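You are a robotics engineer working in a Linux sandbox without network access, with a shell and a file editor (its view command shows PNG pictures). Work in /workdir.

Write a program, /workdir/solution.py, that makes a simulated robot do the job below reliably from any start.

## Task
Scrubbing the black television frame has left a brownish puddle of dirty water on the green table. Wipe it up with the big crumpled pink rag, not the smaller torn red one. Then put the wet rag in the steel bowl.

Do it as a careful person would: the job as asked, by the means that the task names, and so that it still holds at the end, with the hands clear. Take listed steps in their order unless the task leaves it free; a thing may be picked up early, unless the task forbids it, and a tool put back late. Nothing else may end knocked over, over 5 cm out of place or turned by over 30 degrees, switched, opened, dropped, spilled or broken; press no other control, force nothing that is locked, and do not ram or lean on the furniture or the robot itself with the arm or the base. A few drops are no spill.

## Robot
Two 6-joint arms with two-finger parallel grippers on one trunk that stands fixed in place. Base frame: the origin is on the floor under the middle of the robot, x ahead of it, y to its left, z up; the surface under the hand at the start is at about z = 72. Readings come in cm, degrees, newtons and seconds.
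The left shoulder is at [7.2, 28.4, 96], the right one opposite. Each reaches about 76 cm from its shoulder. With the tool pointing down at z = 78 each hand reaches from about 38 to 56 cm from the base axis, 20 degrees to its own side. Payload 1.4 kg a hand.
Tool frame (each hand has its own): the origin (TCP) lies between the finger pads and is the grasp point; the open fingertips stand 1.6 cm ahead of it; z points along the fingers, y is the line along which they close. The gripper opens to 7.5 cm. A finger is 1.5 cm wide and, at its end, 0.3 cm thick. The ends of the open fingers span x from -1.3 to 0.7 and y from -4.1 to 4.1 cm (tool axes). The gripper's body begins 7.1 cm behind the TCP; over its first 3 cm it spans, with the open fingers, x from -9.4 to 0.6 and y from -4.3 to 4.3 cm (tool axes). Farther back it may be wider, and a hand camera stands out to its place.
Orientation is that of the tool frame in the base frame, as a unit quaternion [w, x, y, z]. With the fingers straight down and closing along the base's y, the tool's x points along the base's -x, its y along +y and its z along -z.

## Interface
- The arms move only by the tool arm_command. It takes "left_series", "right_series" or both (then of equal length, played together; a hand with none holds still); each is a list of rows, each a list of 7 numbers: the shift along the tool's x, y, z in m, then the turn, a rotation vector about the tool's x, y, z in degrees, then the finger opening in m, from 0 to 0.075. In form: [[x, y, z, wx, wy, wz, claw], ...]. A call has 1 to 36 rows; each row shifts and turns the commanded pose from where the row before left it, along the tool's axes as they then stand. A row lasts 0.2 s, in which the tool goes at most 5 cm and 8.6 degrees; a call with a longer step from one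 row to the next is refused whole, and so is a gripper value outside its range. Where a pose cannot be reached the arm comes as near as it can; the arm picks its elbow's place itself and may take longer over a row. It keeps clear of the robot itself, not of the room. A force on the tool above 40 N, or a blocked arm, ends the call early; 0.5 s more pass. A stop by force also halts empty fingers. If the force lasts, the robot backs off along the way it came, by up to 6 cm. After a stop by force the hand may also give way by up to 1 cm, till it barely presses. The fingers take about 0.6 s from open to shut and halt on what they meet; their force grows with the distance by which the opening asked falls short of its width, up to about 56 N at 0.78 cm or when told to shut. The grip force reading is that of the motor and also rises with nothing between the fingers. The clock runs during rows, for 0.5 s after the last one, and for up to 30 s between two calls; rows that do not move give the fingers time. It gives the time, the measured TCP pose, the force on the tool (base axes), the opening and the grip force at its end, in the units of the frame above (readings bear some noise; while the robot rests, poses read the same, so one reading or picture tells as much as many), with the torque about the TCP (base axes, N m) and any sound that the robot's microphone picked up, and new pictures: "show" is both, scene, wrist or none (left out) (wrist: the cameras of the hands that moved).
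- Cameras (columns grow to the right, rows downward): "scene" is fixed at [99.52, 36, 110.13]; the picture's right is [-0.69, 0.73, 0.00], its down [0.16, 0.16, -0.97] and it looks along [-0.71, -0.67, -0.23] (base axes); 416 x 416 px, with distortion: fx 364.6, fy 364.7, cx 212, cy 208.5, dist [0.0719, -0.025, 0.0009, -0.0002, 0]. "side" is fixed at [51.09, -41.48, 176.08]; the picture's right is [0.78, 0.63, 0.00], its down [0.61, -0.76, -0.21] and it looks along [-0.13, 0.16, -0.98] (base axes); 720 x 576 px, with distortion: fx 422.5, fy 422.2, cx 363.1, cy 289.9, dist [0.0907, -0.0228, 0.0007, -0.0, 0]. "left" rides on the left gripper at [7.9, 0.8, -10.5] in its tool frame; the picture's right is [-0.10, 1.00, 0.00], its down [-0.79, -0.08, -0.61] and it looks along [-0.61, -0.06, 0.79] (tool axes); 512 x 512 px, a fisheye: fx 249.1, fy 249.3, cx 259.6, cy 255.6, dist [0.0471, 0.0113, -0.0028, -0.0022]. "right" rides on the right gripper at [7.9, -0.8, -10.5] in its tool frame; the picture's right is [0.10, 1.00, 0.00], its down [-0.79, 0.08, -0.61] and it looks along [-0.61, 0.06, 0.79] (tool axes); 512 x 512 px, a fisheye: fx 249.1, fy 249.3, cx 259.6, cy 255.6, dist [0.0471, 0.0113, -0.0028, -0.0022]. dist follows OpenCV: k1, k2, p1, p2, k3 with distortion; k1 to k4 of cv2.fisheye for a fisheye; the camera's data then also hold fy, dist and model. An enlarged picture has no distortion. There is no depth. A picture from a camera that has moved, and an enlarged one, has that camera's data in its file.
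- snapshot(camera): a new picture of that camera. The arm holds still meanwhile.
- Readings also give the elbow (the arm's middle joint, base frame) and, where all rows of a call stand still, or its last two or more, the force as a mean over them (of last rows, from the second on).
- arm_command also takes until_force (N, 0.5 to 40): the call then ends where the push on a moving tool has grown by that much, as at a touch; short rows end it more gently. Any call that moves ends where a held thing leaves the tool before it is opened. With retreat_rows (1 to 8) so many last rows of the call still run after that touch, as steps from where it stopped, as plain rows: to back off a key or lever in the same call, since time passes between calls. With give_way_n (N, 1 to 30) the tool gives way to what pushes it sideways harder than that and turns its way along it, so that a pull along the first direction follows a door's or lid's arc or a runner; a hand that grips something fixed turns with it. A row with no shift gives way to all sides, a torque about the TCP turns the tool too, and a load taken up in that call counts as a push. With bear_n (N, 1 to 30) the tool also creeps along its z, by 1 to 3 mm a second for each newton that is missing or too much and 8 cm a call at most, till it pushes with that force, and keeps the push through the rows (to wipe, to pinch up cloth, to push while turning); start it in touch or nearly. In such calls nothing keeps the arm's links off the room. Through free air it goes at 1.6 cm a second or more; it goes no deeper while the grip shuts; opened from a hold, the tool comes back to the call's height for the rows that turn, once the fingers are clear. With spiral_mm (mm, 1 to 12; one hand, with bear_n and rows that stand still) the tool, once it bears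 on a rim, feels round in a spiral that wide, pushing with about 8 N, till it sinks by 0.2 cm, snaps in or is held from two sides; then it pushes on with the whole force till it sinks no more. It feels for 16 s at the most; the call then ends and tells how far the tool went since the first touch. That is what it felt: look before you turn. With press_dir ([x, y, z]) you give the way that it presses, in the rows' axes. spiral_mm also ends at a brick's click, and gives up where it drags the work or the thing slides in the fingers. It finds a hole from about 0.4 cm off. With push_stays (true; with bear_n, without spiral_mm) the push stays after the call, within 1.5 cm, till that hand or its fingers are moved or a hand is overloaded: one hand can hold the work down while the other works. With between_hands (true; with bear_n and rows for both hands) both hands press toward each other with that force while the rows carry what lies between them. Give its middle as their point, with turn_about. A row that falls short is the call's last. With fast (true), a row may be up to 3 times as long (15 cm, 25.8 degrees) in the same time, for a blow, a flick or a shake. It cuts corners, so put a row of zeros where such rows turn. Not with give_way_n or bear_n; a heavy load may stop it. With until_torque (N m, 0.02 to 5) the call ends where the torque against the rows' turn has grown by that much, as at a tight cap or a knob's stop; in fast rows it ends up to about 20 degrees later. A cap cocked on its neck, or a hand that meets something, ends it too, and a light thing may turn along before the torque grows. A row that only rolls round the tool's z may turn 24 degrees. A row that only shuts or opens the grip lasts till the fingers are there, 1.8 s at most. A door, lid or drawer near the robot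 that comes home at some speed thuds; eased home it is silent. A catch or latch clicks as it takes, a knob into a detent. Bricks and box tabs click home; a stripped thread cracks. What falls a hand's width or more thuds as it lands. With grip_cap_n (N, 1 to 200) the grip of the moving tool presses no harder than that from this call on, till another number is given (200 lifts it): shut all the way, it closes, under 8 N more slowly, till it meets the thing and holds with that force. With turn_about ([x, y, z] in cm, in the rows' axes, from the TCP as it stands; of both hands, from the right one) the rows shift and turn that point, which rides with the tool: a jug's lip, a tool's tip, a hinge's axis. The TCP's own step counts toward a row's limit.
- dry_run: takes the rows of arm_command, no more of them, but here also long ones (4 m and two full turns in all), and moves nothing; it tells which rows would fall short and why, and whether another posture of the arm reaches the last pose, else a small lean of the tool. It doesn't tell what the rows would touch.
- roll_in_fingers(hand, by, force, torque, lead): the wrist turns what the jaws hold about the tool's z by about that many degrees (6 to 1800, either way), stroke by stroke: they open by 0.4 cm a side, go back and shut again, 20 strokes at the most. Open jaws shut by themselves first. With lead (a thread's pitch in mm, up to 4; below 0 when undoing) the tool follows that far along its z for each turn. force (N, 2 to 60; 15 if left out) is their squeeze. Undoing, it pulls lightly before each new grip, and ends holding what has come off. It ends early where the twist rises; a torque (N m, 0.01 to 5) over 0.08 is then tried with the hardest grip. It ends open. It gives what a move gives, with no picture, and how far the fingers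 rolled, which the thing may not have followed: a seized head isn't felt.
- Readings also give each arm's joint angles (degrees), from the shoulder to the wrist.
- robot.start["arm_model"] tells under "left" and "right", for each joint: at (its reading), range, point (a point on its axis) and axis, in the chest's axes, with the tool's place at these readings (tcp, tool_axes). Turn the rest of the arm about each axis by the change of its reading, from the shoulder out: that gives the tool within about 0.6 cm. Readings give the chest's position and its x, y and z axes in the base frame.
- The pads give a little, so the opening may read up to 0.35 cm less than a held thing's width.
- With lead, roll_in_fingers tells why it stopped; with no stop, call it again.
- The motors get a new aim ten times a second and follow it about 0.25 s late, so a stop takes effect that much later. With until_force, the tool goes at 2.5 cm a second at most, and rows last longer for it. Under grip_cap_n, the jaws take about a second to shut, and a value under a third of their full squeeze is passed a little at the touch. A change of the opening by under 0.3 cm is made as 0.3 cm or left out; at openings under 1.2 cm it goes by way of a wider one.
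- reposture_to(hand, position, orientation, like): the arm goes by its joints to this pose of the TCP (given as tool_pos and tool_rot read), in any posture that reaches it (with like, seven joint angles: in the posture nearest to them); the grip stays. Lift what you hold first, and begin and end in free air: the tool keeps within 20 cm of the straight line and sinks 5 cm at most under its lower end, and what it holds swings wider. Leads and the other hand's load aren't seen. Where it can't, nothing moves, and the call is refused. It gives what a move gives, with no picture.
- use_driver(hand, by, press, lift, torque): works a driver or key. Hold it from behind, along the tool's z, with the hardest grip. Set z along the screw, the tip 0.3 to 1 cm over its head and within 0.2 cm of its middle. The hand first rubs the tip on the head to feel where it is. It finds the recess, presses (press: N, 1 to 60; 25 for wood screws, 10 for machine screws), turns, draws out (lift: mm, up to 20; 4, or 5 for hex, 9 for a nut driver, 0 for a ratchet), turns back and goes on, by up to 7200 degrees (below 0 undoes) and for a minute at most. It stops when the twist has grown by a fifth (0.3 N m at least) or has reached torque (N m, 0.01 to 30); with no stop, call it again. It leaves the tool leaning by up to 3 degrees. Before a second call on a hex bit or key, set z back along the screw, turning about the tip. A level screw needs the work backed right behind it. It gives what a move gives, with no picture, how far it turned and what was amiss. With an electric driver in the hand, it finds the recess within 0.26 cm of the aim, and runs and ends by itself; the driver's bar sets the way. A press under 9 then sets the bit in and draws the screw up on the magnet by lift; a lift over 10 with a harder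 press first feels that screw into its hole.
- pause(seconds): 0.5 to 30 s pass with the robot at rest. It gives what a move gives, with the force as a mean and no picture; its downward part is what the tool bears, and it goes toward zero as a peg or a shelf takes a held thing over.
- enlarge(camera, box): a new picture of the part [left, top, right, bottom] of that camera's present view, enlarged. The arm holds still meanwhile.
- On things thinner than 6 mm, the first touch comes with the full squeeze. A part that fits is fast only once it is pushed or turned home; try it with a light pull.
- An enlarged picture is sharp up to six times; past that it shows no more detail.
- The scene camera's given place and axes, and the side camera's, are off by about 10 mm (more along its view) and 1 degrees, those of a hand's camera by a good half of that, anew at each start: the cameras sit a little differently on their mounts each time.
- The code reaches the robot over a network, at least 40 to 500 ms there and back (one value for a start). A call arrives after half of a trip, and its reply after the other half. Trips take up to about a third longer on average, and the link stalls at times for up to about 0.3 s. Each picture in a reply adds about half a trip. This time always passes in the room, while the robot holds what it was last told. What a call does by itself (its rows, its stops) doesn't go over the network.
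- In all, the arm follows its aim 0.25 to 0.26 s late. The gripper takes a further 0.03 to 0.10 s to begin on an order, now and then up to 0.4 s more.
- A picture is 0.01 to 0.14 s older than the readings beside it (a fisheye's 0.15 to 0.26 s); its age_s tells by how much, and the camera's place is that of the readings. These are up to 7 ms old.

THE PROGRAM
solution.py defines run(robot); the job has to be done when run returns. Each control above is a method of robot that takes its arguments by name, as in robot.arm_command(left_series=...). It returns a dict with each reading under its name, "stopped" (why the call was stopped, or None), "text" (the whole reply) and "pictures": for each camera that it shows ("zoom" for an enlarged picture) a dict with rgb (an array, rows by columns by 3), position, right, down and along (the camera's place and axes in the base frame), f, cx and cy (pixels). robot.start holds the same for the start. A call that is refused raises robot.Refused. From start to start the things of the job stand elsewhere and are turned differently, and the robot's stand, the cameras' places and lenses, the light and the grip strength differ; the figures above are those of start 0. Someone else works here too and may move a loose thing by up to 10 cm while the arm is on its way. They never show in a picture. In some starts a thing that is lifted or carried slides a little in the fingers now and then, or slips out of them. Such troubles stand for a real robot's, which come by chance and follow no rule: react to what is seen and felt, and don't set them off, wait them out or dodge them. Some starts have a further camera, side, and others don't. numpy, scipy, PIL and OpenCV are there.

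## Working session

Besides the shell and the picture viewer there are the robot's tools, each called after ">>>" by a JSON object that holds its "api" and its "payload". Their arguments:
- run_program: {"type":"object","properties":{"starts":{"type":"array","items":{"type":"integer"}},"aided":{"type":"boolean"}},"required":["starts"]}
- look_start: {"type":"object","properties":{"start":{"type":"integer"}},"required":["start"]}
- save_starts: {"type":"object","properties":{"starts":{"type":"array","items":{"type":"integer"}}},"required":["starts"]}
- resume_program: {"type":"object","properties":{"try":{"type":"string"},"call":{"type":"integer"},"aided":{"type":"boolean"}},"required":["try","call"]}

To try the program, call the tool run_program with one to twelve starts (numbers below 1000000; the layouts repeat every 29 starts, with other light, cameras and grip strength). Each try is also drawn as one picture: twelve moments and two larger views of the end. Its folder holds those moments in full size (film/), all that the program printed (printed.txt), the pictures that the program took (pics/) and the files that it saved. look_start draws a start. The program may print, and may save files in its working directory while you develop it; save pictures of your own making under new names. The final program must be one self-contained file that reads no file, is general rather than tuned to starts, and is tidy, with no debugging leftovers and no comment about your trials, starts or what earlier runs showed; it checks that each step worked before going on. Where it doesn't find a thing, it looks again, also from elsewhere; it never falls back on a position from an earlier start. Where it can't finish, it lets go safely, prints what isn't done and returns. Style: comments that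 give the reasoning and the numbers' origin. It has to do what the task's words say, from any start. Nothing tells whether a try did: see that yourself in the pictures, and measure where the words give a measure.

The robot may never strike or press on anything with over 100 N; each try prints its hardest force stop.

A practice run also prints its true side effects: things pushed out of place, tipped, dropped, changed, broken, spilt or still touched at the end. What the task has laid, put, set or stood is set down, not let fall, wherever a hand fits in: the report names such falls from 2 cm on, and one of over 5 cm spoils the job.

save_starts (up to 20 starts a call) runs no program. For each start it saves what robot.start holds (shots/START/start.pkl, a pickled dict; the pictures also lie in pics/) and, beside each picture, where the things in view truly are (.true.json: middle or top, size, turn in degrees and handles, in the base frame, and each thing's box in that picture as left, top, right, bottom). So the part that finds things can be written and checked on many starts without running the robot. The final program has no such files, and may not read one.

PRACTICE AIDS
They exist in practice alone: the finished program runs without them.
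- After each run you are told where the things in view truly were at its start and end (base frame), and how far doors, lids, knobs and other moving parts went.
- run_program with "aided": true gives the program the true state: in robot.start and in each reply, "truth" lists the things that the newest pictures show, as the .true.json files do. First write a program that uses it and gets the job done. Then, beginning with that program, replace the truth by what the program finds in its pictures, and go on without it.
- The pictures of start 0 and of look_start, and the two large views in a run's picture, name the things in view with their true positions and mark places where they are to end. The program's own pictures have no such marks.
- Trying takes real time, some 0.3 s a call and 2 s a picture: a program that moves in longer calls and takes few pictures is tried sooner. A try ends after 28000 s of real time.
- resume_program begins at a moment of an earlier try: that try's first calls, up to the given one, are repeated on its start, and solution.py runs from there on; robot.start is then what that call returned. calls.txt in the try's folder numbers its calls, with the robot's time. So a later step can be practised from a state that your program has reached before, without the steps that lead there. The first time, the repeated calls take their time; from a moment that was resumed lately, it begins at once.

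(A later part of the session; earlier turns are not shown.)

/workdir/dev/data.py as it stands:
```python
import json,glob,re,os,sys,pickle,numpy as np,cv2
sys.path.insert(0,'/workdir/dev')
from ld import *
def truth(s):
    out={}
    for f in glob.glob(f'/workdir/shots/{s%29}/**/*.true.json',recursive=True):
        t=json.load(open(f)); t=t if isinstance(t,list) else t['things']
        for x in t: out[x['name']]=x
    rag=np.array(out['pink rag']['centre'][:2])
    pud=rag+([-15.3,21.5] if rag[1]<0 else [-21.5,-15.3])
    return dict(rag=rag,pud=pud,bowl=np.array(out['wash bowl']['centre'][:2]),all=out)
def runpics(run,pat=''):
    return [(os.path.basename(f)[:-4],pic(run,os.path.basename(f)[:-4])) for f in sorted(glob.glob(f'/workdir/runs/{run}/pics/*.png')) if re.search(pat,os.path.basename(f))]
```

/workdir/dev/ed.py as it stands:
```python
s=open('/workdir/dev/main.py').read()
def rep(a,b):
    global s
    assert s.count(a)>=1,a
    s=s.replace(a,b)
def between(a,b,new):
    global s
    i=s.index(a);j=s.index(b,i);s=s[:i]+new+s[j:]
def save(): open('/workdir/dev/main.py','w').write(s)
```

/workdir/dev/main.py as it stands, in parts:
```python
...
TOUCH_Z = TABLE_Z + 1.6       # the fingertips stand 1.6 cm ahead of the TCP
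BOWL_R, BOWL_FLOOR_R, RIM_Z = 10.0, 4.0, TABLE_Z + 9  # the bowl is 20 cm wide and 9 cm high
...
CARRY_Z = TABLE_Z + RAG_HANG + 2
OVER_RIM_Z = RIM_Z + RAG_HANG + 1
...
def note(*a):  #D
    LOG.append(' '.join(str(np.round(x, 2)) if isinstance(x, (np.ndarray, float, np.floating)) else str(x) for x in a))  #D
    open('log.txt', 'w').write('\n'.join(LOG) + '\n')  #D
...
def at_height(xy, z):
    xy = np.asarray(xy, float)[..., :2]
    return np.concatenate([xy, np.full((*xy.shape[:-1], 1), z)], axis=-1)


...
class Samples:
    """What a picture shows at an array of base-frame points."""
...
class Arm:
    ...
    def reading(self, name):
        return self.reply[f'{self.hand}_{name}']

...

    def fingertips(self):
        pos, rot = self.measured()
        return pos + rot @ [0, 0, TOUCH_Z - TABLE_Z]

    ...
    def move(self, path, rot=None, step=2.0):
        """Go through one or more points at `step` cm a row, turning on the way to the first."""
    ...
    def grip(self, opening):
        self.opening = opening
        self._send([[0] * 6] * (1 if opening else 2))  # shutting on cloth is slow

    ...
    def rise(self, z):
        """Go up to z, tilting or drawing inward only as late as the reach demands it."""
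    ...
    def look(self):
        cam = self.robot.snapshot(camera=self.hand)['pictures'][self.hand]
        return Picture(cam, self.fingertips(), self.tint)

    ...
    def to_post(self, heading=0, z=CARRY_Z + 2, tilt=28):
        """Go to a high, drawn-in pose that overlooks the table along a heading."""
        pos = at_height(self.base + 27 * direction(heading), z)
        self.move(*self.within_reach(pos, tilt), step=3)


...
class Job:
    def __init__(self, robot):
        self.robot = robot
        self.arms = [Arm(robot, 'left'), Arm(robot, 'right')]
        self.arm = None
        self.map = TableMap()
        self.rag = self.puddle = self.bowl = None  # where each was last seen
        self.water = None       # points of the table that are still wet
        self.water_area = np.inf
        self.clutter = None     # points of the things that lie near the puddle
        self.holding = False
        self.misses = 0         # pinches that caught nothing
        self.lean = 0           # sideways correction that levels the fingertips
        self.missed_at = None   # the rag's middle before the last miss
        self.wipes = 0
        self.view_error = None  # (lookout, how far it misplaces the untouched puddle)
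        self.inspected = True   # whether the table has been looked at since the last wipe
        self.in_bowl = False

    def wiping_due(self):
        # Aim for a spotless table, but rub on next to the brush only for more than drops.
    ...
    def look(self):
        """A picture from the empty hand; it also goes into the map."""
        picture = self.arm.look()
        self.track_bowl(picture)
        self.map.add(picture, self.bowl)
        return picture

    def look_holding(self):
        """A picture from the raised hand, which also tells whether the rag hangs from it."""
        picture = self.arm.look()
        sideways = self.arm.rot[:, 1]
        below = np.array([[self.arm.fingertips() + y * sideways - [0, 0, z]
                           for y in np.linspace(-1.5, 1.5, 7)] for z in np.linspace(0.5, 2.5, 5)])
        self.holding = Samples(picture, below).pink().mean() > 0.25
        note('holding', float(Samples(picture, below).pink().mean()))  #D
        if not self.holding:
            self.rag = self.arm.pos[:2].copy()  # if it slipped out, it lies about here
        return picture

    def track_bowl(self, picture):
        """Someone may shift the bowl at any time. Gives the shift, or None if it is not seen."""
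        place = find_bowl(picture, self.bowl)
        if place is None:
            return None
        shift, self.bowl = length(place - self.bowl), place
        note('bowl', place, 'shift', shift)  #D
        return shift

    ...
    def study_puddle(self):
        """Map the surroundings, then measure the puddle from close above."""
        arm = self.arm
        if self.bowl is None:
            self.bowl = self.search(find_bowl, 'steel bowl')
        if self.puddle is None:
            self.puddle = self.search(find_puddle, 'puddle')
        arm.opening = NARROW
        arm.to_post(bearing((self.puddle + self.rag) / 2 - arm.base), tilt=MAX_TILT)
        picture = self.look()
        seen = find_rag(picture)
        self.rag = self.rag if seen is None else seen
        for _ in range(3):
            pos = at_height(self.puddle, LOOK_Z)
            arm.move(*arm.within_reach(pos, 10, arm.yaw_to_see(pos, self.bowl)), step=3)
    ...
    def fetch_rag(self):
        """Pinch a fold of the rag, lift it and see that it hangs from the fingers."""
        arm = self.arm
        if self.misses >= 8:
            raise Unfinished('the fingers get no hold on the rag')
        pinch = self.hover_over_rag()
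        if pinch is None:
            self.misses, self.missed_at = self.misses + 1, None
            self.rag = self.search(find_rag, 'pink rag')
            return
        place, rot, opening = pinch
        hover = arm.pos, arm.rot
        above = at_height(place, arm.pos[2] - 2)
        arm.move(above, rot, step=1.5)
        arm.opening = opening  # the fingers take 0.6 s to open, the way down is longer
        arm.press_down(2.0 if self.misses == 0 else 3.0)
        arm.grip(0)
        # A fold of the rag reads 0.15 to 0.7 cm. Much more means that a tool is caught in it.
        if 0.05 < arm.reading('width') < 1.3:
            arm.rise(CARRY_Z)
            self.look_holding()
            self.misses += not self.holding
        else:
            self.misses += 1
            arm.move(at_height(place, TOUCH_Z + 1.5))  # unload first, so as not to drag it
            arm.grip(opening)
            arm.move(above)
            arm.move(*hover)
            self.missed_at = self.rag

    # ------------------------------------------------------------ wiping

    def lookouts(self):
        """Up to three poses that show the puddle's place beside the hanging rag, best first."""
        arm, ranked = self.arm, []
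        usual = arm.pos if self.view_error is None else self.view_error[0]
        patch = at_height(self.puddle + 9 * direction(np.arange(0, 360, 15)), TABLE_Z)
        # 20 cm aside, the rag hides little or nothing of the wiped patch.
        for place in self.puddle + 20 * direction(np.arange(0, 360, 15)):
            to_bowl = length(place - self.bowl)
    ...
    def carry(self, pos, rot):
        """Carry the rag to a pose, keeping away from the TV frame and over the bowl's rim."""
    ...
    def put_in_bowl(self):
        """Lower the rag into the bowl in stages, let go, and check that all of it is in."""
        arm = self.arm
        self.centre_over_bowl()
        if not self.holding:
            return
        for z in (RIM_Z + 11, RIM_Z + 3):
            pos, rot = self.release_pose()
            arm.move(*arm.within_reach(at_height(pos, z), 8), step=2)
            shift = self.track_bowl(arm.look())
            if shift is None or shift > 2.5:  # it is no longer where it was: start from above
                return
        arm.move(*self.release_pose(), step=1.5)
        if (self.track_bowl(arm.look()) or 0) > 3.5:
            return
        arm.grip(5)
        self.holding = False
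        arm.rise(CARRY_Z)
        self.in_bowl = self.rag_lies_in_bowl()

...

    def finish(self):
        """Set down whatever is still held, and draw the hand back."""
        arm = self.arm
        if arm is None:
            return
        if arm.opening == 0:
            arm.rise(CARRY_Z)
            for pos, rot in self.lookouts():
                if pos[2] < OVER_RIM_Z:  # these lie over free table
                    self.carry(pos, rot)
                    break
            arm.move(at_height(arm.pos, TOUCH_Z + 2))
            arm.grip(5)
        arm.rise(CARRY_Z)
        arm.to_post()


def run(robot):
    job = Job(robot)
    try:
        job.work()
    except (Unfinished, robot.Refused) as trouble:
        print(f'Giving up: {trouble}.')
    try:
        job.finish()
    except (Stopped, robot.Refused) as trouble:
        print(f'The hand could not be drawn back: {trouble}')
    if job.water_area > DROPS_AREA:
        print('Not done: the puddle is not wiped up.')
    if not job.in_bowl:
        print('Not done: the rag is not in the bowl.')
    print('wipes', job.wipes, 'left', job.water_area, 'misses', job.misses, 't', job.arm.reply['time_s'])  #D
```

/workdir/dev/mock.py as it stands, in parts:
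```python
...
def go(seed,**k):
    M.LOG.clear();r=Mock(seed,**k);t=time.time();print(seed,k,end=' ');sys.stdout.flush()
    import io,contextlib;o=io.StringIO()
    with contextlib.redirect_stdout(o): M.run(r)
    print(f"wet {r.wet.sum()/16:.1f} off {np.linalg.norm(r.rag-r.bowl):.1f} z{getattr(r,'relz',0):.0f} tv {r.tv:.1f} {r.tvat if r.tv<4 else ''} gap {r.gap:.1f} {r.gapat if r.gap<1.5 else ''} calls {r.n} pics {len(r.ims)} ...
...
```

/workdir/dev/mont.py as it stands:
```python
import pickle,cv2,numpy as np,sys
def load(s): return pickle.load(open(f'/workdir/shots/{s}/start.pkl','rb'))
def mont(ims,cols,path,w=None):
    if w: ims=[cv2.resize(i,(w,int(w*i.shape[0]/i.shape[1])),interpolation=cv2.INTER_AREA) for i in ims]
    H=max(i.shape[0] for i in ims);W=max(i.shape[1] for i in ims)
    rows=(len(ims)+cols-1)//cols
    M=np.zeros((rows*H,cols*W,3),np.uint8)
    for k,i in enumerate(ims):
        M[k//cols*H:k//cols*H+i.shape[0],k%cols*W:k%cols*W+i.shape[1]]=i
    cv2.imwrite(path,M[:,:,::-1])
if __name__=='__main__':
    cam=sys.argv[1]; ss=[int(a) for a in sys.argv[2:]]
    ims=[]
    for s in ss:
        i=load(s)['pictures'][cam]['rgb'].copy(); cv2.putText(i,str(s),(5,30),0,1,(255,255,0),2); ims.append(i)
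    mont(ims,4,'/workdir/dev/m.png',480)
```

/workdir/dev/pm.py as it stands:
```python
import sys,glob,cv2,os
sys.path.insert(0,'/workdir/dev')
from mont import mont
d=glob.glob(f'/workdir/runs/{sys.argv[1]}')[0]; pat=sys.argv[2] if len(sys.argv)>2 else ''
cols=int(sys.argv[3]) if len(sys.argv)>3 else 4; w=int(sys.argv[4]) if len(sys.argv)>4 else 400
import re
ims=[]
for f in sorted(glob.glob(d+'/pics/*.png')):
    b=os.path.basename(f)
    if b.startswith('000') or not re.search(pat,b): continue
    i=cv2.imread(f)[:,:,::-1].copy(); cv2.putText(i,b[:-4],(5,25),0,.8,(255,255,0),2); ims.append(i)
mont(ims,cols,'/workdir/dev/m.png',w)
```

```bash
cd /workdir/dev && python3 - <<'EOF'
from ed import *
between("    def look_holding(self):","    def track_bowl(",'''    def look_holding(self):
        """A picture from the raised hand, which also tells whether the rag hangs from it."""
        arm = self.arm
        picture = arm.look()
        below = np.array([[arm.fingertips() + y * arm.rot[:, 1] - [0, 0, z]
                           for y in np.linspace(-2.5, 2.5, 11)] for z in np.linspace(1, 6, 9)])
        pink = Samples(picture, below).pink().mean()
        # The hanging rag fills at least 0.3 of this window, and lying on the table less than
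        # that. With something felt between the fingers, a little pink is proof enough.
        self.holding = pink > (0.08 if arm.pinching() else 0.3)
        note('holding', float(pink), arm.pinching())  #D
        if not self.holding:
            self.rag = arm.pos[:2].copy()  # if it slipped out, it lies about here
        return picture

''')
rep('''    def fingertips(self):''','''    def pinching(self):
        """Whether anything is between the shut fingers: they read 0, or 0.14 up with cloth."""
        return self.opening == 0 and self.reading('width') > 0.06

    def fingertips(self):''')
rep('''        if 0.05 < arm.reading('width') < 1.3:''','''        if arm.pinching() and arm.reading('width') < 1.3:''')
rep('''        arm = self.arm
        if self.misses >= 8:
''','''        arm = self.arm
        if arm.pinching():  # what does not look like the rag must not be let fall either
            self.set_down()
        if self.misses >= 8:
''')
between("    def finish(self):","def run(robot):",'''    def finish(self):
        """Set down whatever is still held, and draw the hand back."""
        if self.arm is None:
            return
        if self.holding or self.arm.pinching():
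            self.set_down()
        self.arm.rise(CARRY_Z)
        self.arm.to_post()


''')
rep('''    # ------------------------------------------------------------ wiping
''','''    def set_down(self):
        """Lay what the fingers hold on free table, and let go."""
        arm = self.arm
        arm.rise(CARRY_Z)
        for pos, rot in self.lookouts():
            if pos[2] < OVER_RIM_Z:  # the higher ones lie over the bowl
                self.carry(pos, rot)
                break
        arm.move(at_height(arm.pos, TOUCH_Z + 2))
        arm.grip(5)
        self.holding, self.rag = False, arm.pos[:2].copy()

    # ------------------------------------------------------------ wiping
''')
rep("""        for z in (RIM_Z + 11, RIM_Z + 3):
""","""        # Measured on the way down, a bowl at rest seems to shift by up to 1.5 cm, and from
        # inside it by 2.5. A true shift shows only once, so each new descent allows for more.
        self.descents += 1
        tolerance = min(1.5 + self.descents, 4.5)
        for z in (RIM_Z + 11, RIM_Z + 3):
""")
rep("if shift is None or shift > 2.5:  # it is no longer where it was: start from above","if shift is None or shift > tolerance:  # it has been moved: start from above")
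rep("or 0) > 3.5:","or 0) > tolerance + 1:")
rep("""        self.in_bowl = False

""","""        self.descents = 0       # how often the hand has set out to go down into the bowl
        self.in_bowl = False

""")
save()
EOF
cd /workdir; (timeout 560 python3 dev/mock.py 0 14 22 26 43,slide=30,side=False 3,slip=20 1,slide=12 > /tmp/a.txt 2>&1 &
timeout 560 python3 dev/mock.py 5,miss=2 9,blind=True 14,slip=45 22,slide=25 11,slip=70 24,slide=12 5,miss=20 > /tmp/b.txt 2>&1 & wait); cat /tmp/a.txt /tmp/b.txt; grep -B3 -A6 "^STOP" runs/012_start130/log.txt runs/012_start138/log.txt | cut -c1-210
```

```text
0 {} wet 0.0 off 0.1 z77 tv 6.2  gap 3.0  calls 40 pics 18 t 114 []  w 2 
14 {} wet 0.0 off 0.4 z77 tv 4.0 (array([16., 12., 81.]), 55, 17) gap 2.8  calls 32 pics 16 t 83 []  w 1 
22 {} wet 0.0 off 0.6 z77 tv 2.5 (array([ 8., 12., 87.]), 27, 16) gap 2.6  calls 32 pics 18 t 88 []  w 1 SEARCH
26 {} wet 0.0 off 0.9 z77 tv 5.6  gap 1.6  calls 40 pics 19 t 114 []  w 2 
43 {'slide': 30, 'side': False} wet 0.2 off 0.2 z77 tv 4.5  gap 2.5  calls 35 pics 16 t 88 []  w 1 
3 {'slip': 20} wet 0.2 off 1.0 z77 tv 7.5  gap 2.0  calls 53 pics 26 t 155 []  w 3 
1 {'slide': 12} wet 0.4 off 0.3 z77 tv 6.2  gap 2.0  calls 54 pics 24 t 152 []  w 3 
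5 {'miss': 2} wet 0.0 off 0.4 z77 tv 3.3 (array([ 16., -17.,  79.]), 23, 43) gap 2.8  calls 59 pics 21 t 139 []  w 2 
9 {'blind': True} wet 0.2 off 0.3 z77 tv 8.0  gap 1.6  calls 34 pics 18 t 86 []  w 1 SEARCH
14 {'slip': 45} wet 0.0 off 0.4 z77 tv 4.0 (array([16., 12., 81.]), 55, 17) gap 2.6  calls 44 pics 22 t 107 []  w 1 
22 {'slide': 25} wet 0.0 off 0.5 z77 tv 2.5 (array([ 8., 12., 87.]), 27, 15) gap 2.7  calls 32 pics 16 t 83 []  w 1 
11 {'slip': 70} wet 0.1 off 0.3 z77 tv 10.2  gap 2.7  calls 40 pics 19 t 102 []  w 1 
24 {'slide': 12} wet 0.0 off 0.5 z77 tv 9.0  gap 1.9  calls 41 pics 21 t 118 []  w 2 
5 {'miss': 20} wet 39.2 off 42.9 z0 tv 2.4 (array([ 14., -15.,  79.]), 23, 86) gap 9.1  calls 68 pics 14 t 104 [] Giving up: the fingers get no hold on the rag. Not done: the puddle is not wiped up. Not done: the rag is not in the bowl.  w 0 SEARCH
runs/012_start130/log.txt-  l t 183.8 cmd [50.03 23.24 95.  ] tilt 10.0 off [-0.09  0.17 -1.28] F [-0.5, 1.4, -3.5] w 0.31 21.5
runs/012_start130/log.txt-lookouts 15 5
runs/012_start130/log.txt-  l t 187.8 cmd [34.71 37.74 95.  ] tilt 6.01 off [ 1.47 -0.73 -0.56] F [-0.4, 0.2, -0.6] w 0.31 21.5 stopped in row 16 (left hand): the force on the tool passed its limit at 40 N (the
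runs/012_start130/log.txt:STOP stopped in row 16 (left hand): the force on the tool passed its limit at 40 N (the readings are from after the stop); the commanded pose is now the measured one
runs/012_start130/log.txt-  l t 188.7 cmd [36.18 37.01 95.  ] tilt 7.44 off [-0.24 -0.05 -0.22] F [-1.5, -1.8, -2.7] w 0.31 21.3
runs/012_start130/log.txt-holding 0.43
runs/012_start130/log.txt-lookouts 15 5
runs/012_start130/log.txt-  l t 189.7 cmd [34.71 37.74 95.  ] tilt 6.01 off [0.42 0.08 0.09] F [5.6, 1.7, 0.3] w 0.31 21.8
runs/012_start130/log.txt-holding 0.54
runs/012_start130/log.txt-inspect [34.71 37.74 95.  ] area 0.86 judged 0.94
runs/012_start130/log.txt-  l t 191.4 cmd [ 34.71  37.74 103.  ] tilt 8.0 off [ 0.16  0.05 -0.2 ] F [-1.6, -1.1, -2.7] w 0.31 21.3
runs/012_start130/log.txt-  l t 194.4 cmd [ 34.5    8.14 103.  ] tilt 18.0 off [ 0.05  9.8  -0.07] F [0.3, -0.1, 0.4] w 0.31 21.5 stopped in row 13 (left hand): the force on the tool passed its limit at 40 N (t
runs/012_start130/log.txt:STOP stopped in row 13 (left hand): the force on the tool passed its limit at 40 N (the readings are from after the stop); the commanded pose is now the measured one
runs/012_start130/log.txt-holding 0.34
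runs/012_start130/log.txt-  l t 196.3 cmd [ 34.5    8.14 103.  ] tilt 18.0 off [-0.12  0.31  0.13] F [-5.6, 5.7, -4.0] w 0.31 21.6
runs/012_start130/log.txt-holding 0.43
runs/012_start130/log.txt-   rim 0.49 [34.68  4.8 ] 10.43
runs/012_start130/log.txt-bowl [34.68  4.8 ] shift 3.34
runs/012_start130/log.txt-  l t 197.5 cmd [ 34.68   4.8  103.  ] tilt 18.0 off [-0.21  0.39  0.09] F [-4.9, 4.8, -3.5] w 0.31 21.8
--
runs/012_start138/log.txt-  l t 109.2 cmd [39.42 35.14 72.4 ] tilt 10.0 off [3.26 0.25 1.4 ] F [-4.9, -4.7, 13.4] w 0.51 10.6
runs/012_start138/log.txt-  l t 115.5 cmd [39.42 35.14 72.4 ] tilt 10.0 off [2.44 0.23 1.51] F [0.3, -0.8, 8.9] w 0.45 7.3
runs/012_start138/log.txt-  l t 118.2 cmd [39.42 35.14 95.  ] tilt 10.0 off [-0.54 -0.17 -6.74] F [-2.0, 0.0, 0.3] w 0.43 6.9 stopped in row 11 (left hand): the force on the tool passed its limit at 40 N (the r
runs/012_start138/log.txt:STOP stopped in row 11 (left hand): the force on the tool passed its limit at 40 N (the readings are from after the stop); the commanded pose is now the measured one
runs/012_start138/log.txt-  l t 119.7 cmd [38.88 34.97 95.  ] tilt 8.39 off [-0.2  -0.11 -0.64] F [-0.1, 0.1, -3.9] w 0.43 7.0
runs/012_start138/log.txt-holding 0.8
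runs/012_start138/log.txt-lookouts 16 5
runs/012_start138/log.txt-  l t 122.9 cmd [50.6  15.82 95.  ] tilt 9.0 off [0.52 0.71 0.9 ] F [-2.9, 0.6, -2.1] w 0.43 6.7
runs/012_start138/log.txt-holding 0.69
runs/012_start138/log.txt-inspect [50.6  15.82 95.  ] area 0.0 judged 0.98
```

```bash
cd /workdir && grep -n "18[0-9]\.\|19[0-9]\." runs/012_start130/calls.txt | cut -c1-100 | tail -14; ls runs/012_start130/film; python3 dev/pm.py 012_start130 '(10[0-9]|11[0-3])_left' 4 400
```

```text
79:79 187.8 s arm_command
80:80 188.7 s arm_command
81:81 188.8 s snapshot
82:82 189.7 s arm_command
83:83 189.9 s snapshot
84:84 191.4 s arm_command
85:85 194.4 s arm_command
86:86 194.6 s snapshot
87:87 196.3 s arm_command
88:88 196.4 s snapshot
89:89 197.5 s arm_command
90:90 197.7 s snapshot
91:91 199.6 s arm_command
92:92 199.7 s snapshot
00_0s.png
01_11s.png
02_33s.png
03_45s.png
04_59s.png
05_71s.png
06_96s.png
07_114s.png
08_131s.png
09_153s.png
10_188s.png
11_210s.png
```

View /workdir/dev/m.png

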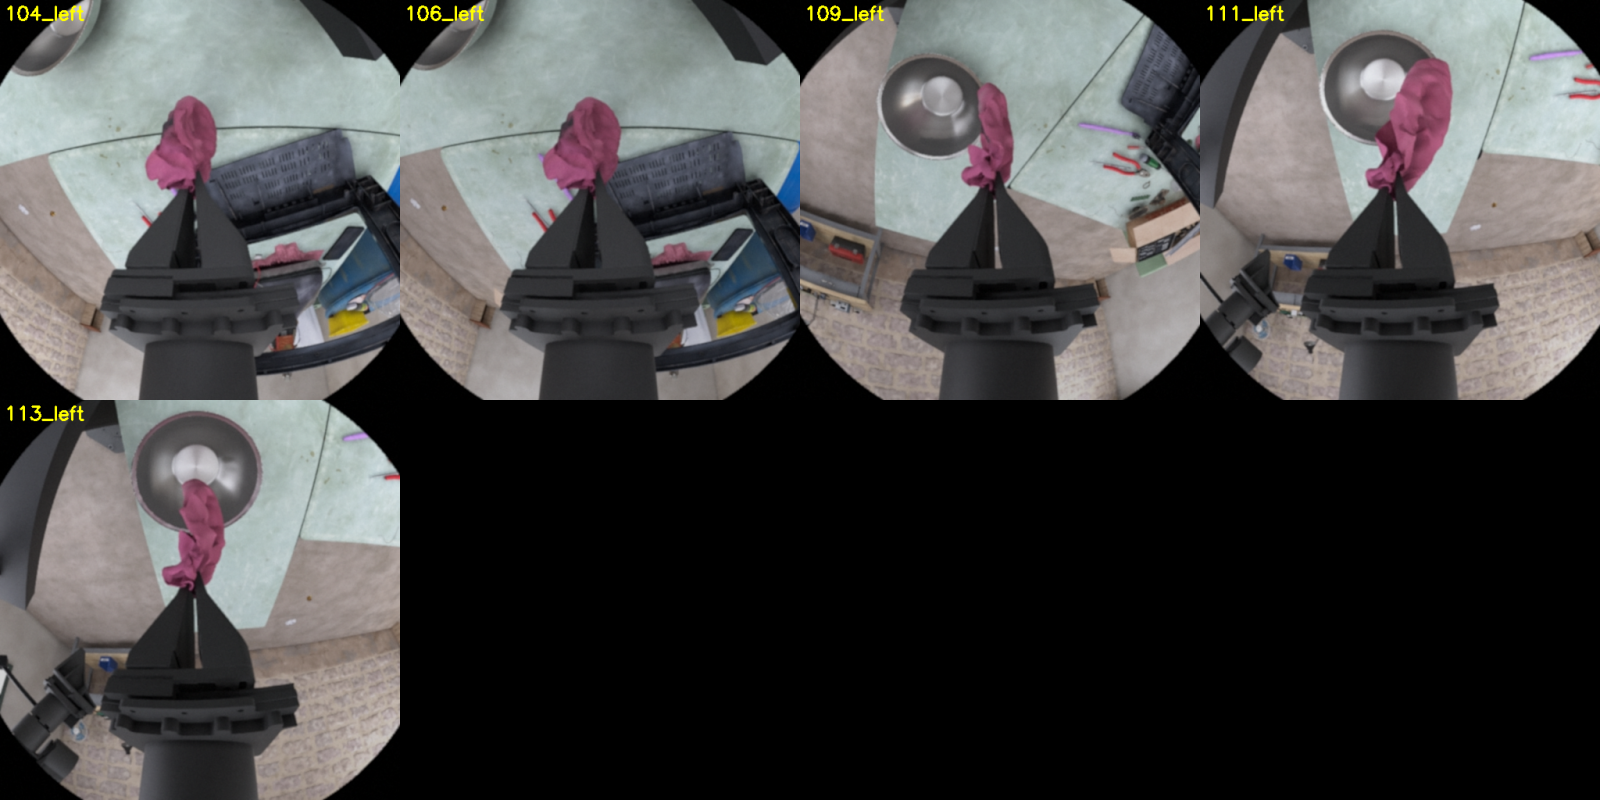

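```bash
cd /workdir && cat dev/build.sh && wc -l dev/main.py && sed -n 1,330p dev/main.py
```

```text
#!/bin/bash
# build.sh dev|final
cd /workdir
if [ "$1" = final ]; then grep -v '#D$' dev/main.py > solution.py; else cp dev/main.py solution.py; fi
python3 -m py_compile solution.py && echo built $1
1155 dev/main.py
"""Wipe up the puddle with the pink rag, then set the rag down in the steel bowl.

Lengths are in cm and angles in degrees, in the base frame. The arm's readings are off by
several degrees, so what is seen from afar only serves to bring the hand near: every place
that is acted on is measured again by the hand's own camera from right above it.
"""
import itertools

import cv2
import numpy as np
from scipy.spatial.transform import Rotation

TABLE_Z = 72.0                # from the robot's data; the hand feels for the exact height
TOUCH_Z = TABLE_Z + 1.6       # the fingertips stand 1.6 cm ahead of the TCP
BOWL_R, BOWL_FLOOR_R, RIM_Z = 10.0, 4.0, TABLE_Z + 9  # the bowl is 20 cm wide and 9 cm high
RAG_HANG = 21.0               # held near an edge, the rag hangs about this far down
CARRY_Z = TABLE_Z + RAG_HANG + 2
OVER_RIM_Z = RIM_Z + RAG_HANG + 1
LOOK_Z = RIM_Z + 6            # the empty fingertips pass 4 cm over the rim
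OPEN = 7.5                    # the gripper's full opening
NARROW = 2.0                  # opening on the way: the hand is then 10 cm wide, not 15
MAX_TILT = 38                 # tilted farther, the hand camera would come down to the table
BOWL_MARGIN = 2.0             # covers the error of the bowl's measured place
WIPE_R = 4.0                  # the puddle's half length; longer strokes would smear it about
MAX_WIPES = 9                 # each wipe takes up two thirds of the water or more
DROPS_AREA = 1.5              # cm2 of thin specks that count as a few drops (the puddle has 40)


class Stopped(Exception):
    """A move did not end as planned: on a force, out of reach, or with the rag slipped out."""


class Unfinished(Exception):
    """The job cannot be taken any further."""


LOG = []  #D
def note(*a):  #D
    LOG.append(' '.join(str(np.round(x, 2)) if isinstance(x, (np.ndarray, float, np.floating)) else str(x) for x in a))  #D
    open('log.txt', 'w').write('\n'.join(LOG) + '\n')  #D
def length(v):
    return np.linalg.norm(v, axis=-1)


def direction(degrees):
    return np.stack([np.cos(np.radians(degrees)), np.sin(np.radians(degrees))], axis=-1)


def bearing(v):
    return np.degrees(np.arctan2(v[1], v[0]))


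def at_height(xy, z):
    xy = np.asarray(xy, float)[..., :2]
    return np.concatenate([xy, np.full((*xy.shape[:-1], 1), z)], axis=-1)


# ---------------------------------------------------------------- pictures

def project(cam, points):
    """Pixel columns and rows of base-frame points; far off the picture where not in view."""
    d = np.asarray(points, float) - cam['position']
    x, y, z = d @ cam['right'], d @ cam['down'], d @ cam['along']
    k = cam.get('dist')
    if cam.get('model') == 'fisheye':
        r = np.hypot(x, y) + 1e-9
        t = np.arctan2(r, z)
        s = t * (1 + k[0] * t**2 + k[1] * t**4 + k[2] * t**6 + k[3] * t**8) / r
        u, v, ok = x * s, y * s, t < 1.08  # the image circle ends a little beyond this angle
    else:
        ok, z = z > 1, np.maximum(z, 1e-3)
        u, v = x / z, y / z
        if k is not None:
            r2 = u * u + v * v
            ok &= r2 < 1.6  # farther out the distortion polynomial folds back
            g = 1 + k[0] * r2 + k[1] * r2**2 + k[4] * r2**3
            u, v = (u * g + 2 * k[2] * u * v + k[3] * (r2 + 2 * u * u),
                    v * g + k[2] * (r2 + 2 * v * v) + 2 * k[3] * u * v)
    return (np.where(ok, cam['cx'] + cam['f'] * u, -1e3),
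            np.where(ok, cam['cy'] + cam.get('fy', cam['f']) * v, -1e3))


def disc(radius_px):
    n = 2 * int(round(radius_px)) + 1
    return cv2.getStructuringElement(cv2.MORPH_ELLIPSE, (n, n))


def opened(mask, radius_px):
    return cv2.morphologyEx(mask.astype('u1'), cv2.MORPH_OPEN, disc(radius_px)) > 0


def closed(mask, radius_px):
    return cv2.morphologyEx(mask.astype('u1'), cv2.MORPH_CLOSE, disc(radius_px)) > 0


def grown(mask, radius_px):
    return cv2.dilate(mask.astype('u1'), disc(radius_px)) > 0


def depth_in(mask):
    """For each pixel, its distance in pixels from the nearest one outside the mask."""
    return cv2.distanceTransform(mask.astype('u1'), cv2.DIST_L2, 5)


def blobs(mask, least_px):
    """The connected parts of a mask, largest first."""
    n, labels, stats, _ = cv2.connectedComponentsWithStats(mask.astype('u1'))
    order = sorted(range(1, n), key=lambda i: -stats[i, cv2.CC_STAT_AREA])
    return [labels == i for i in order if stats[i, cv2.CC_STAT_AREA] >= least_px]


class Picture:
    """A picture as log colour ratios against the table's own green.

    The channels are red/green, blue/green and brightness. Taking off the table's values
    removes the exposure and the colour cast, which differ between cameras.
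    """

    def __init__(self, cam, fingertips=None, tint=None):
        """`tint` is the table's red/green and blue/green in this camera, where known."""
        self.cam = cam
        self.eye = np.asarray(cam['position'], float)
        # In a hand camera's picture the gripper fills the rows below its fingertips.
        self.finger_row = np.inf if fingertips is None else project(cam, fingertips)[1] - 8
        rgb = cv2.GaussianBlur(np.asarray(cam['rgb']).astype('f4'), (0, 0), 1.0)
        red, green, blue = np.log(rgb + 8).transpose(2, 0, 1)[:3]
        self.tones = np.dstack([red - green, blue - green, green])
        near = Plan(self, (45, 0), (30, 60), TABLE_Z, 1)
        table = near.seen & (near.light > 4.3) & (near.red > -0.3)
        if tint is None:
            table &= (near.red < -0.02) & (abs(near.blue) < 0.15)
        else:  # steel and floor are 0.09 redder, the robot's stand 0.1 bluer
            table &= (near.red < tint[0] + 0.045) & (abs(near.blue - tint[1]) < 0.05)
        reference = (*((-0.09, -0.01) if tint is None else tint), 5.35)  # in neutral light
        if table.sum() > 50:
            table &= near.red <= np.percentile(near.red[table], 75)  # leave out greenish floor
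            reference = [np.median(c[table]) for c in (near.red, near.blue, near.light)]
        self.tint = reference[:2]
        self.tones -= reference
        # Overexposed table loses its tint; it is the one thing whose green clips before its red.
        self.tones[(rgb[..., 1] > 252) & (rgb[..., 0] < 248), :2] = 0


class Samples:
    """What a picture shows at an array of base-frame points."""

    def __init__(self, picture, points):
        u, v = project(picture.cam, points)
        rows, cols = picture.tones.shape[:2]
        values = cv2.remap(picture.tones, u.astype('f4'), v.astype('f4'), cv2.INTER_LINEAR)
        self.red, self.blue, self.light = values.transpose(2, 0, 1)
        self.seen = (u >= 0) & (v >= 0) & (u <= cols - 1) & (v <= rows - 1)
        self.off_fingers = self.seen & (v < picture.finger_row)

    def table(self):
        # Neutral grey (steel, floor) is about 0.09 redder than the table: split halfway.
        return (self.seen & (self.red < 0.045) & (self.red > -0.12) & (abs(self.blue) < 0.12)
                & (self.light > -1.0))

    def pink(self):
        # On these axes the pink rag has a hue of 27.5 +- 2 degrees and a strength above 0.5;
        # the red rag has 18 degrees, the red tool handles 5 and the purple brush over 45.
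        hue = np.degrees(np.arctan2(self.blue, self.red))
        return self.seen & (hue > 23) & (hue < 38) & (np.hypot(self.red, self.blue) > 0.45)

    def brown(self):
        # The puddle is 0.26 less blue and 0.10 redder than the table.
        return (self.seen & (self.blue < -0.1) & (self.red > 0.015) & (self.red < 0.2)
                & (self.light > -1.2))


class Plan(Samples):
    """A picture redrawn as seen from straight above, for things that lie at height z."""

    def __init__(self, picture, middle, half, z, px_per_cm):
        axes = [m + np.arange(-h, h, 1 / px_per_cm)
                for m, h in zip(middle, np.broadcast_to(half, 2))]
        self.xy = np.dstack(np.meshgrid(*axes, indexing='ij'))
        self.eye, self.z, self.scale = picture.eye, z, px_per_cm
        super().__init__(picture, at_height(self.xy, z))

    def area(self, mask):
        return mask.sum() / self.scale**2

    def smears(self):
        """Water down to the thinnest specks, told from the bare table right around them."""
        def nearby(values):
            return cv2.GaussianBlur((values * self.table()).astype('f4'), (0, 0), 2.5 * self.scale)

        red, blue, light = (tone - nearby(tone) / (nearby(1) + 1e-6)
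                            for tone in (self.red, self.blue, self.light))
        # Thin film is 0.1 to 0.17 less blue than its surroundings, mottling under 0.04.
        faint = self.seen & (blue < -0.06) & (red > 0) & (red < 0.2) & (light > -0.55)
        return opened(faint, 1) | opened(self.brown(), 2)

    def behind_bowl(self, bowl):
        """Where the bowl stands, or hides the table from this camera."""
        if bowl is None:
            return np.zeros_like(self.seen)
        shrink = (self.eye[2] - RIM_Z) / (self.eye[2] - self.z)
        at_rim = self.eye[:2] + (self.xy - self.eye[:2]) * shrink
        return (length(at_rim - bowl) < BOWL_R + 1) | (length(self.xy - bowl) < BOWL_FLOOR_R + 3)


# ---------------------------------------------------------------- finding things

def rag_patch(picture, middle=(50, 0), half=(40, 80)):
    """The biggest pink patch as (plan, mask), or None. Its folds lie 1.5 cm high on average."""
    plan = Plan(picture, middle, half, TABLE_Z + 1.5, 2)
    found = blobs(opened(closed(plan.pink(), 1), 2), 25 * plan.scale**2)  # 25 cm2: balled up
    return (plan, found[0]) if found else None


def find_rag(picture):
    patch = rag_patch(picture)
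    return None if patch is None else patch[0].xy[patch[1]].mean(0)


def find_puddle(picture, middle=(45, 0), half=(30, 65)):
    """The middle of the biggest brown patch that has bare table around it, or None."""
    plan = Plan(picture, middle, half, TABLE_Z, 3)
    table = plan.table()
    for patch in blobs(closed(opened(plan.brown(), 1), 2), 8 * plan.scale**2):
        ring = grown(patch, 3 * plan.scale) & ~grown(patch, plan.scale)
        if plan.area(patch) < 200 and table[ring].mean() > 0.5:  # else cardboard or wood
            return plan.xy[patch].mean(0)
    return None


def find_bowl(picture, expected=None):
    """The middle of the bowl's rim, or None.

    Redrawn at its own height, the rim is a circle with no green inside it and green all
    around it (the outer wall mirrors the table). A ring filter proposes places, and a
    circle fitted to the edge of the green confirms one.
    """
    plan = Plan(picture, (40, 0), (35, 65), RIM_Z, 1.5)
    table, seen = plan.table().astype('f4'), plan.seen.astype('f4')
    n = int((BOWL_R + 4) * plan.scale)
    away = np.hypot(*np.mgrid[-n:n + 1, -n:n + 1]) / plan.scale

    def green_share(inner, outer):
        ring = ((away >= inner) & (away <= outer)).astype('f4')
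        green, shown = (cv2.filter2D(image, -1, ring, borderType=cv2.BORDER_CONSTANT)
                        for image in (table, seen))
        return green / np.maximum(shown, 0.4 * ring.sum())

    score = green_share(BOWL_R + 0.3, BOWL_R + 2.5) - 2 * green_share(0, BOWL_R - 1)
    guesses = [] if expected is None else [expected]
    while len(guesses) < 6 and score.max() > 0.05:
        guesses.append(plan.xy[np.unravel_index(score.argmax(), score.shape)])
        score[length(plan.xy - guesses[-1]) < 5] = -1
    best, best_margin = None, 0
    for guess in guesses:
        share, centre, radius = fit_rim(picture, guess)
        if share:
            # A rim that looks too big is nearer to the camera than assumed.
            place = picture.eye[:2] + (centre - picture.eye[:2]) * BOWL_R / radius
            # Other edges fit up to a third of a circle, so a new place needs more than that,
            # the more the farther off it is, while a short arc confirms the expected one.
            off = 20 if expected is None else length(place - expected)
            margin = share - np.interp(off, (3, 12, 20, 30), (0.25, 0.35, 0.44, 0.6))
            if margin > best_margin:
                best, best_margin = place, margin
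                note('   rim', float(share), place, radius)  #D
    return best


def fit_rim(picture, guess):
    """(share of the circumference that fits, centre, radius) of a rim near the guess."""
    rays = direction(np.arange(0, 360, 4))
    xy = guess + rays[:, None] * np.arange(BOWL_R - 5, BOWL_R + 5, 0.1)[None, :, None]
    shown = Samples(picture, at_height(xy, RIM_Z))
    green = shown.table()
    # Steel is about grey. The fingers are darker, and the rag's blurred edge is redder.
    steel = shown.seen & ~green & (shown.light > -1.2) & (shown.red < 0.3)
    run = 8  # an edge is 0.8 cm of steel followed by as much of green
    steel, green = (np.lib.stride_tricks.sliding_window_view(mask, run, axis=1).mean(2)
                    for mask in (steel, green))
    step = steel[:, :-run] + green[:, run:]
    edge = xy[np.arange(len(rays)), step.argmax(1) + run][step.max(1) > 1.5]
    best = np.zeros(len(edge), bool)
    rng = np.random.default_rng(0)
    for _ in range(150 if len(edge) > 15 else 0):
        centre, radius = circle_through(rng.choice(edge, 3, replace=False))
        close = abs(length(edge - centre) - radius) < 0.3
        if abs(radius / BOWL_R - 1) < 0.2 and close.sum() > best.sum():
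            best = close
    if not best.any():
        return 0, None, None
    return (best.sum() / len(rays), *circle_through(edge[best]))


def circle_through(points):
    lhs = np.c_[2 * points, np.ones(len(points))]
    x, y, k = np.linalg.lstsq(lhs, (points**2).sum(1), rcond=None)[0]
    return np.array([x, y]), np.sqrt(max(k + x * x + y * y, 1e-6))


def agreed_place(find, pictures):
    """The median of what several pictures say, or None if none shows the thing."""
    places = [place for place in map(find, pictures) if place is not None]
    return np.median(places, axis=0) if places else None


class TableMap:
    """Where the hand camera has seen bare table, and big dark things such as the TV frame.

    The map has one cell per cm. An upright thing also marks the table that it hides,
    which errs on the safe side.
    """
    MIDDLE, HALF = np.array([50, 0]), np.array([50, 90])

    def __init__(self):
        self.bare = np.zeros(2 * self.HALF, bool)
        self.dark = np.zeros(2 * self.HALF, bool)

    def add(self, picture, bowl):
        plan = Plan(picture, self.MIDDLE, self.HALF, TABLE_Z, 1)
        bowl_mask = plan.behind_bowl(bowl)
        self.bare |= opened(closed(plan.table() | plan.pink() | plan.brown(), 1), 2)
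        dark = plan.off_fingers & (plan.light < -0.9) & ~plan.pink() & ~bowl_mask
        for patch in blobs(opened(dark, 1), 40):  # hand tools cover less than 40 cm2
            # What rises to the camera's height hides the table far out; a crate on the
            # floor shows only close below it.
            if length(plan.xy[patch] - plan.eye[:2]).max() > 35:
                self.dark |= patch

    def _read(self, layer, xy):
        cell = np.clip(np.round(xy - self.MIDDLE + self.HALF).astype(int), 0, 2 * self.HALF - 1)
```

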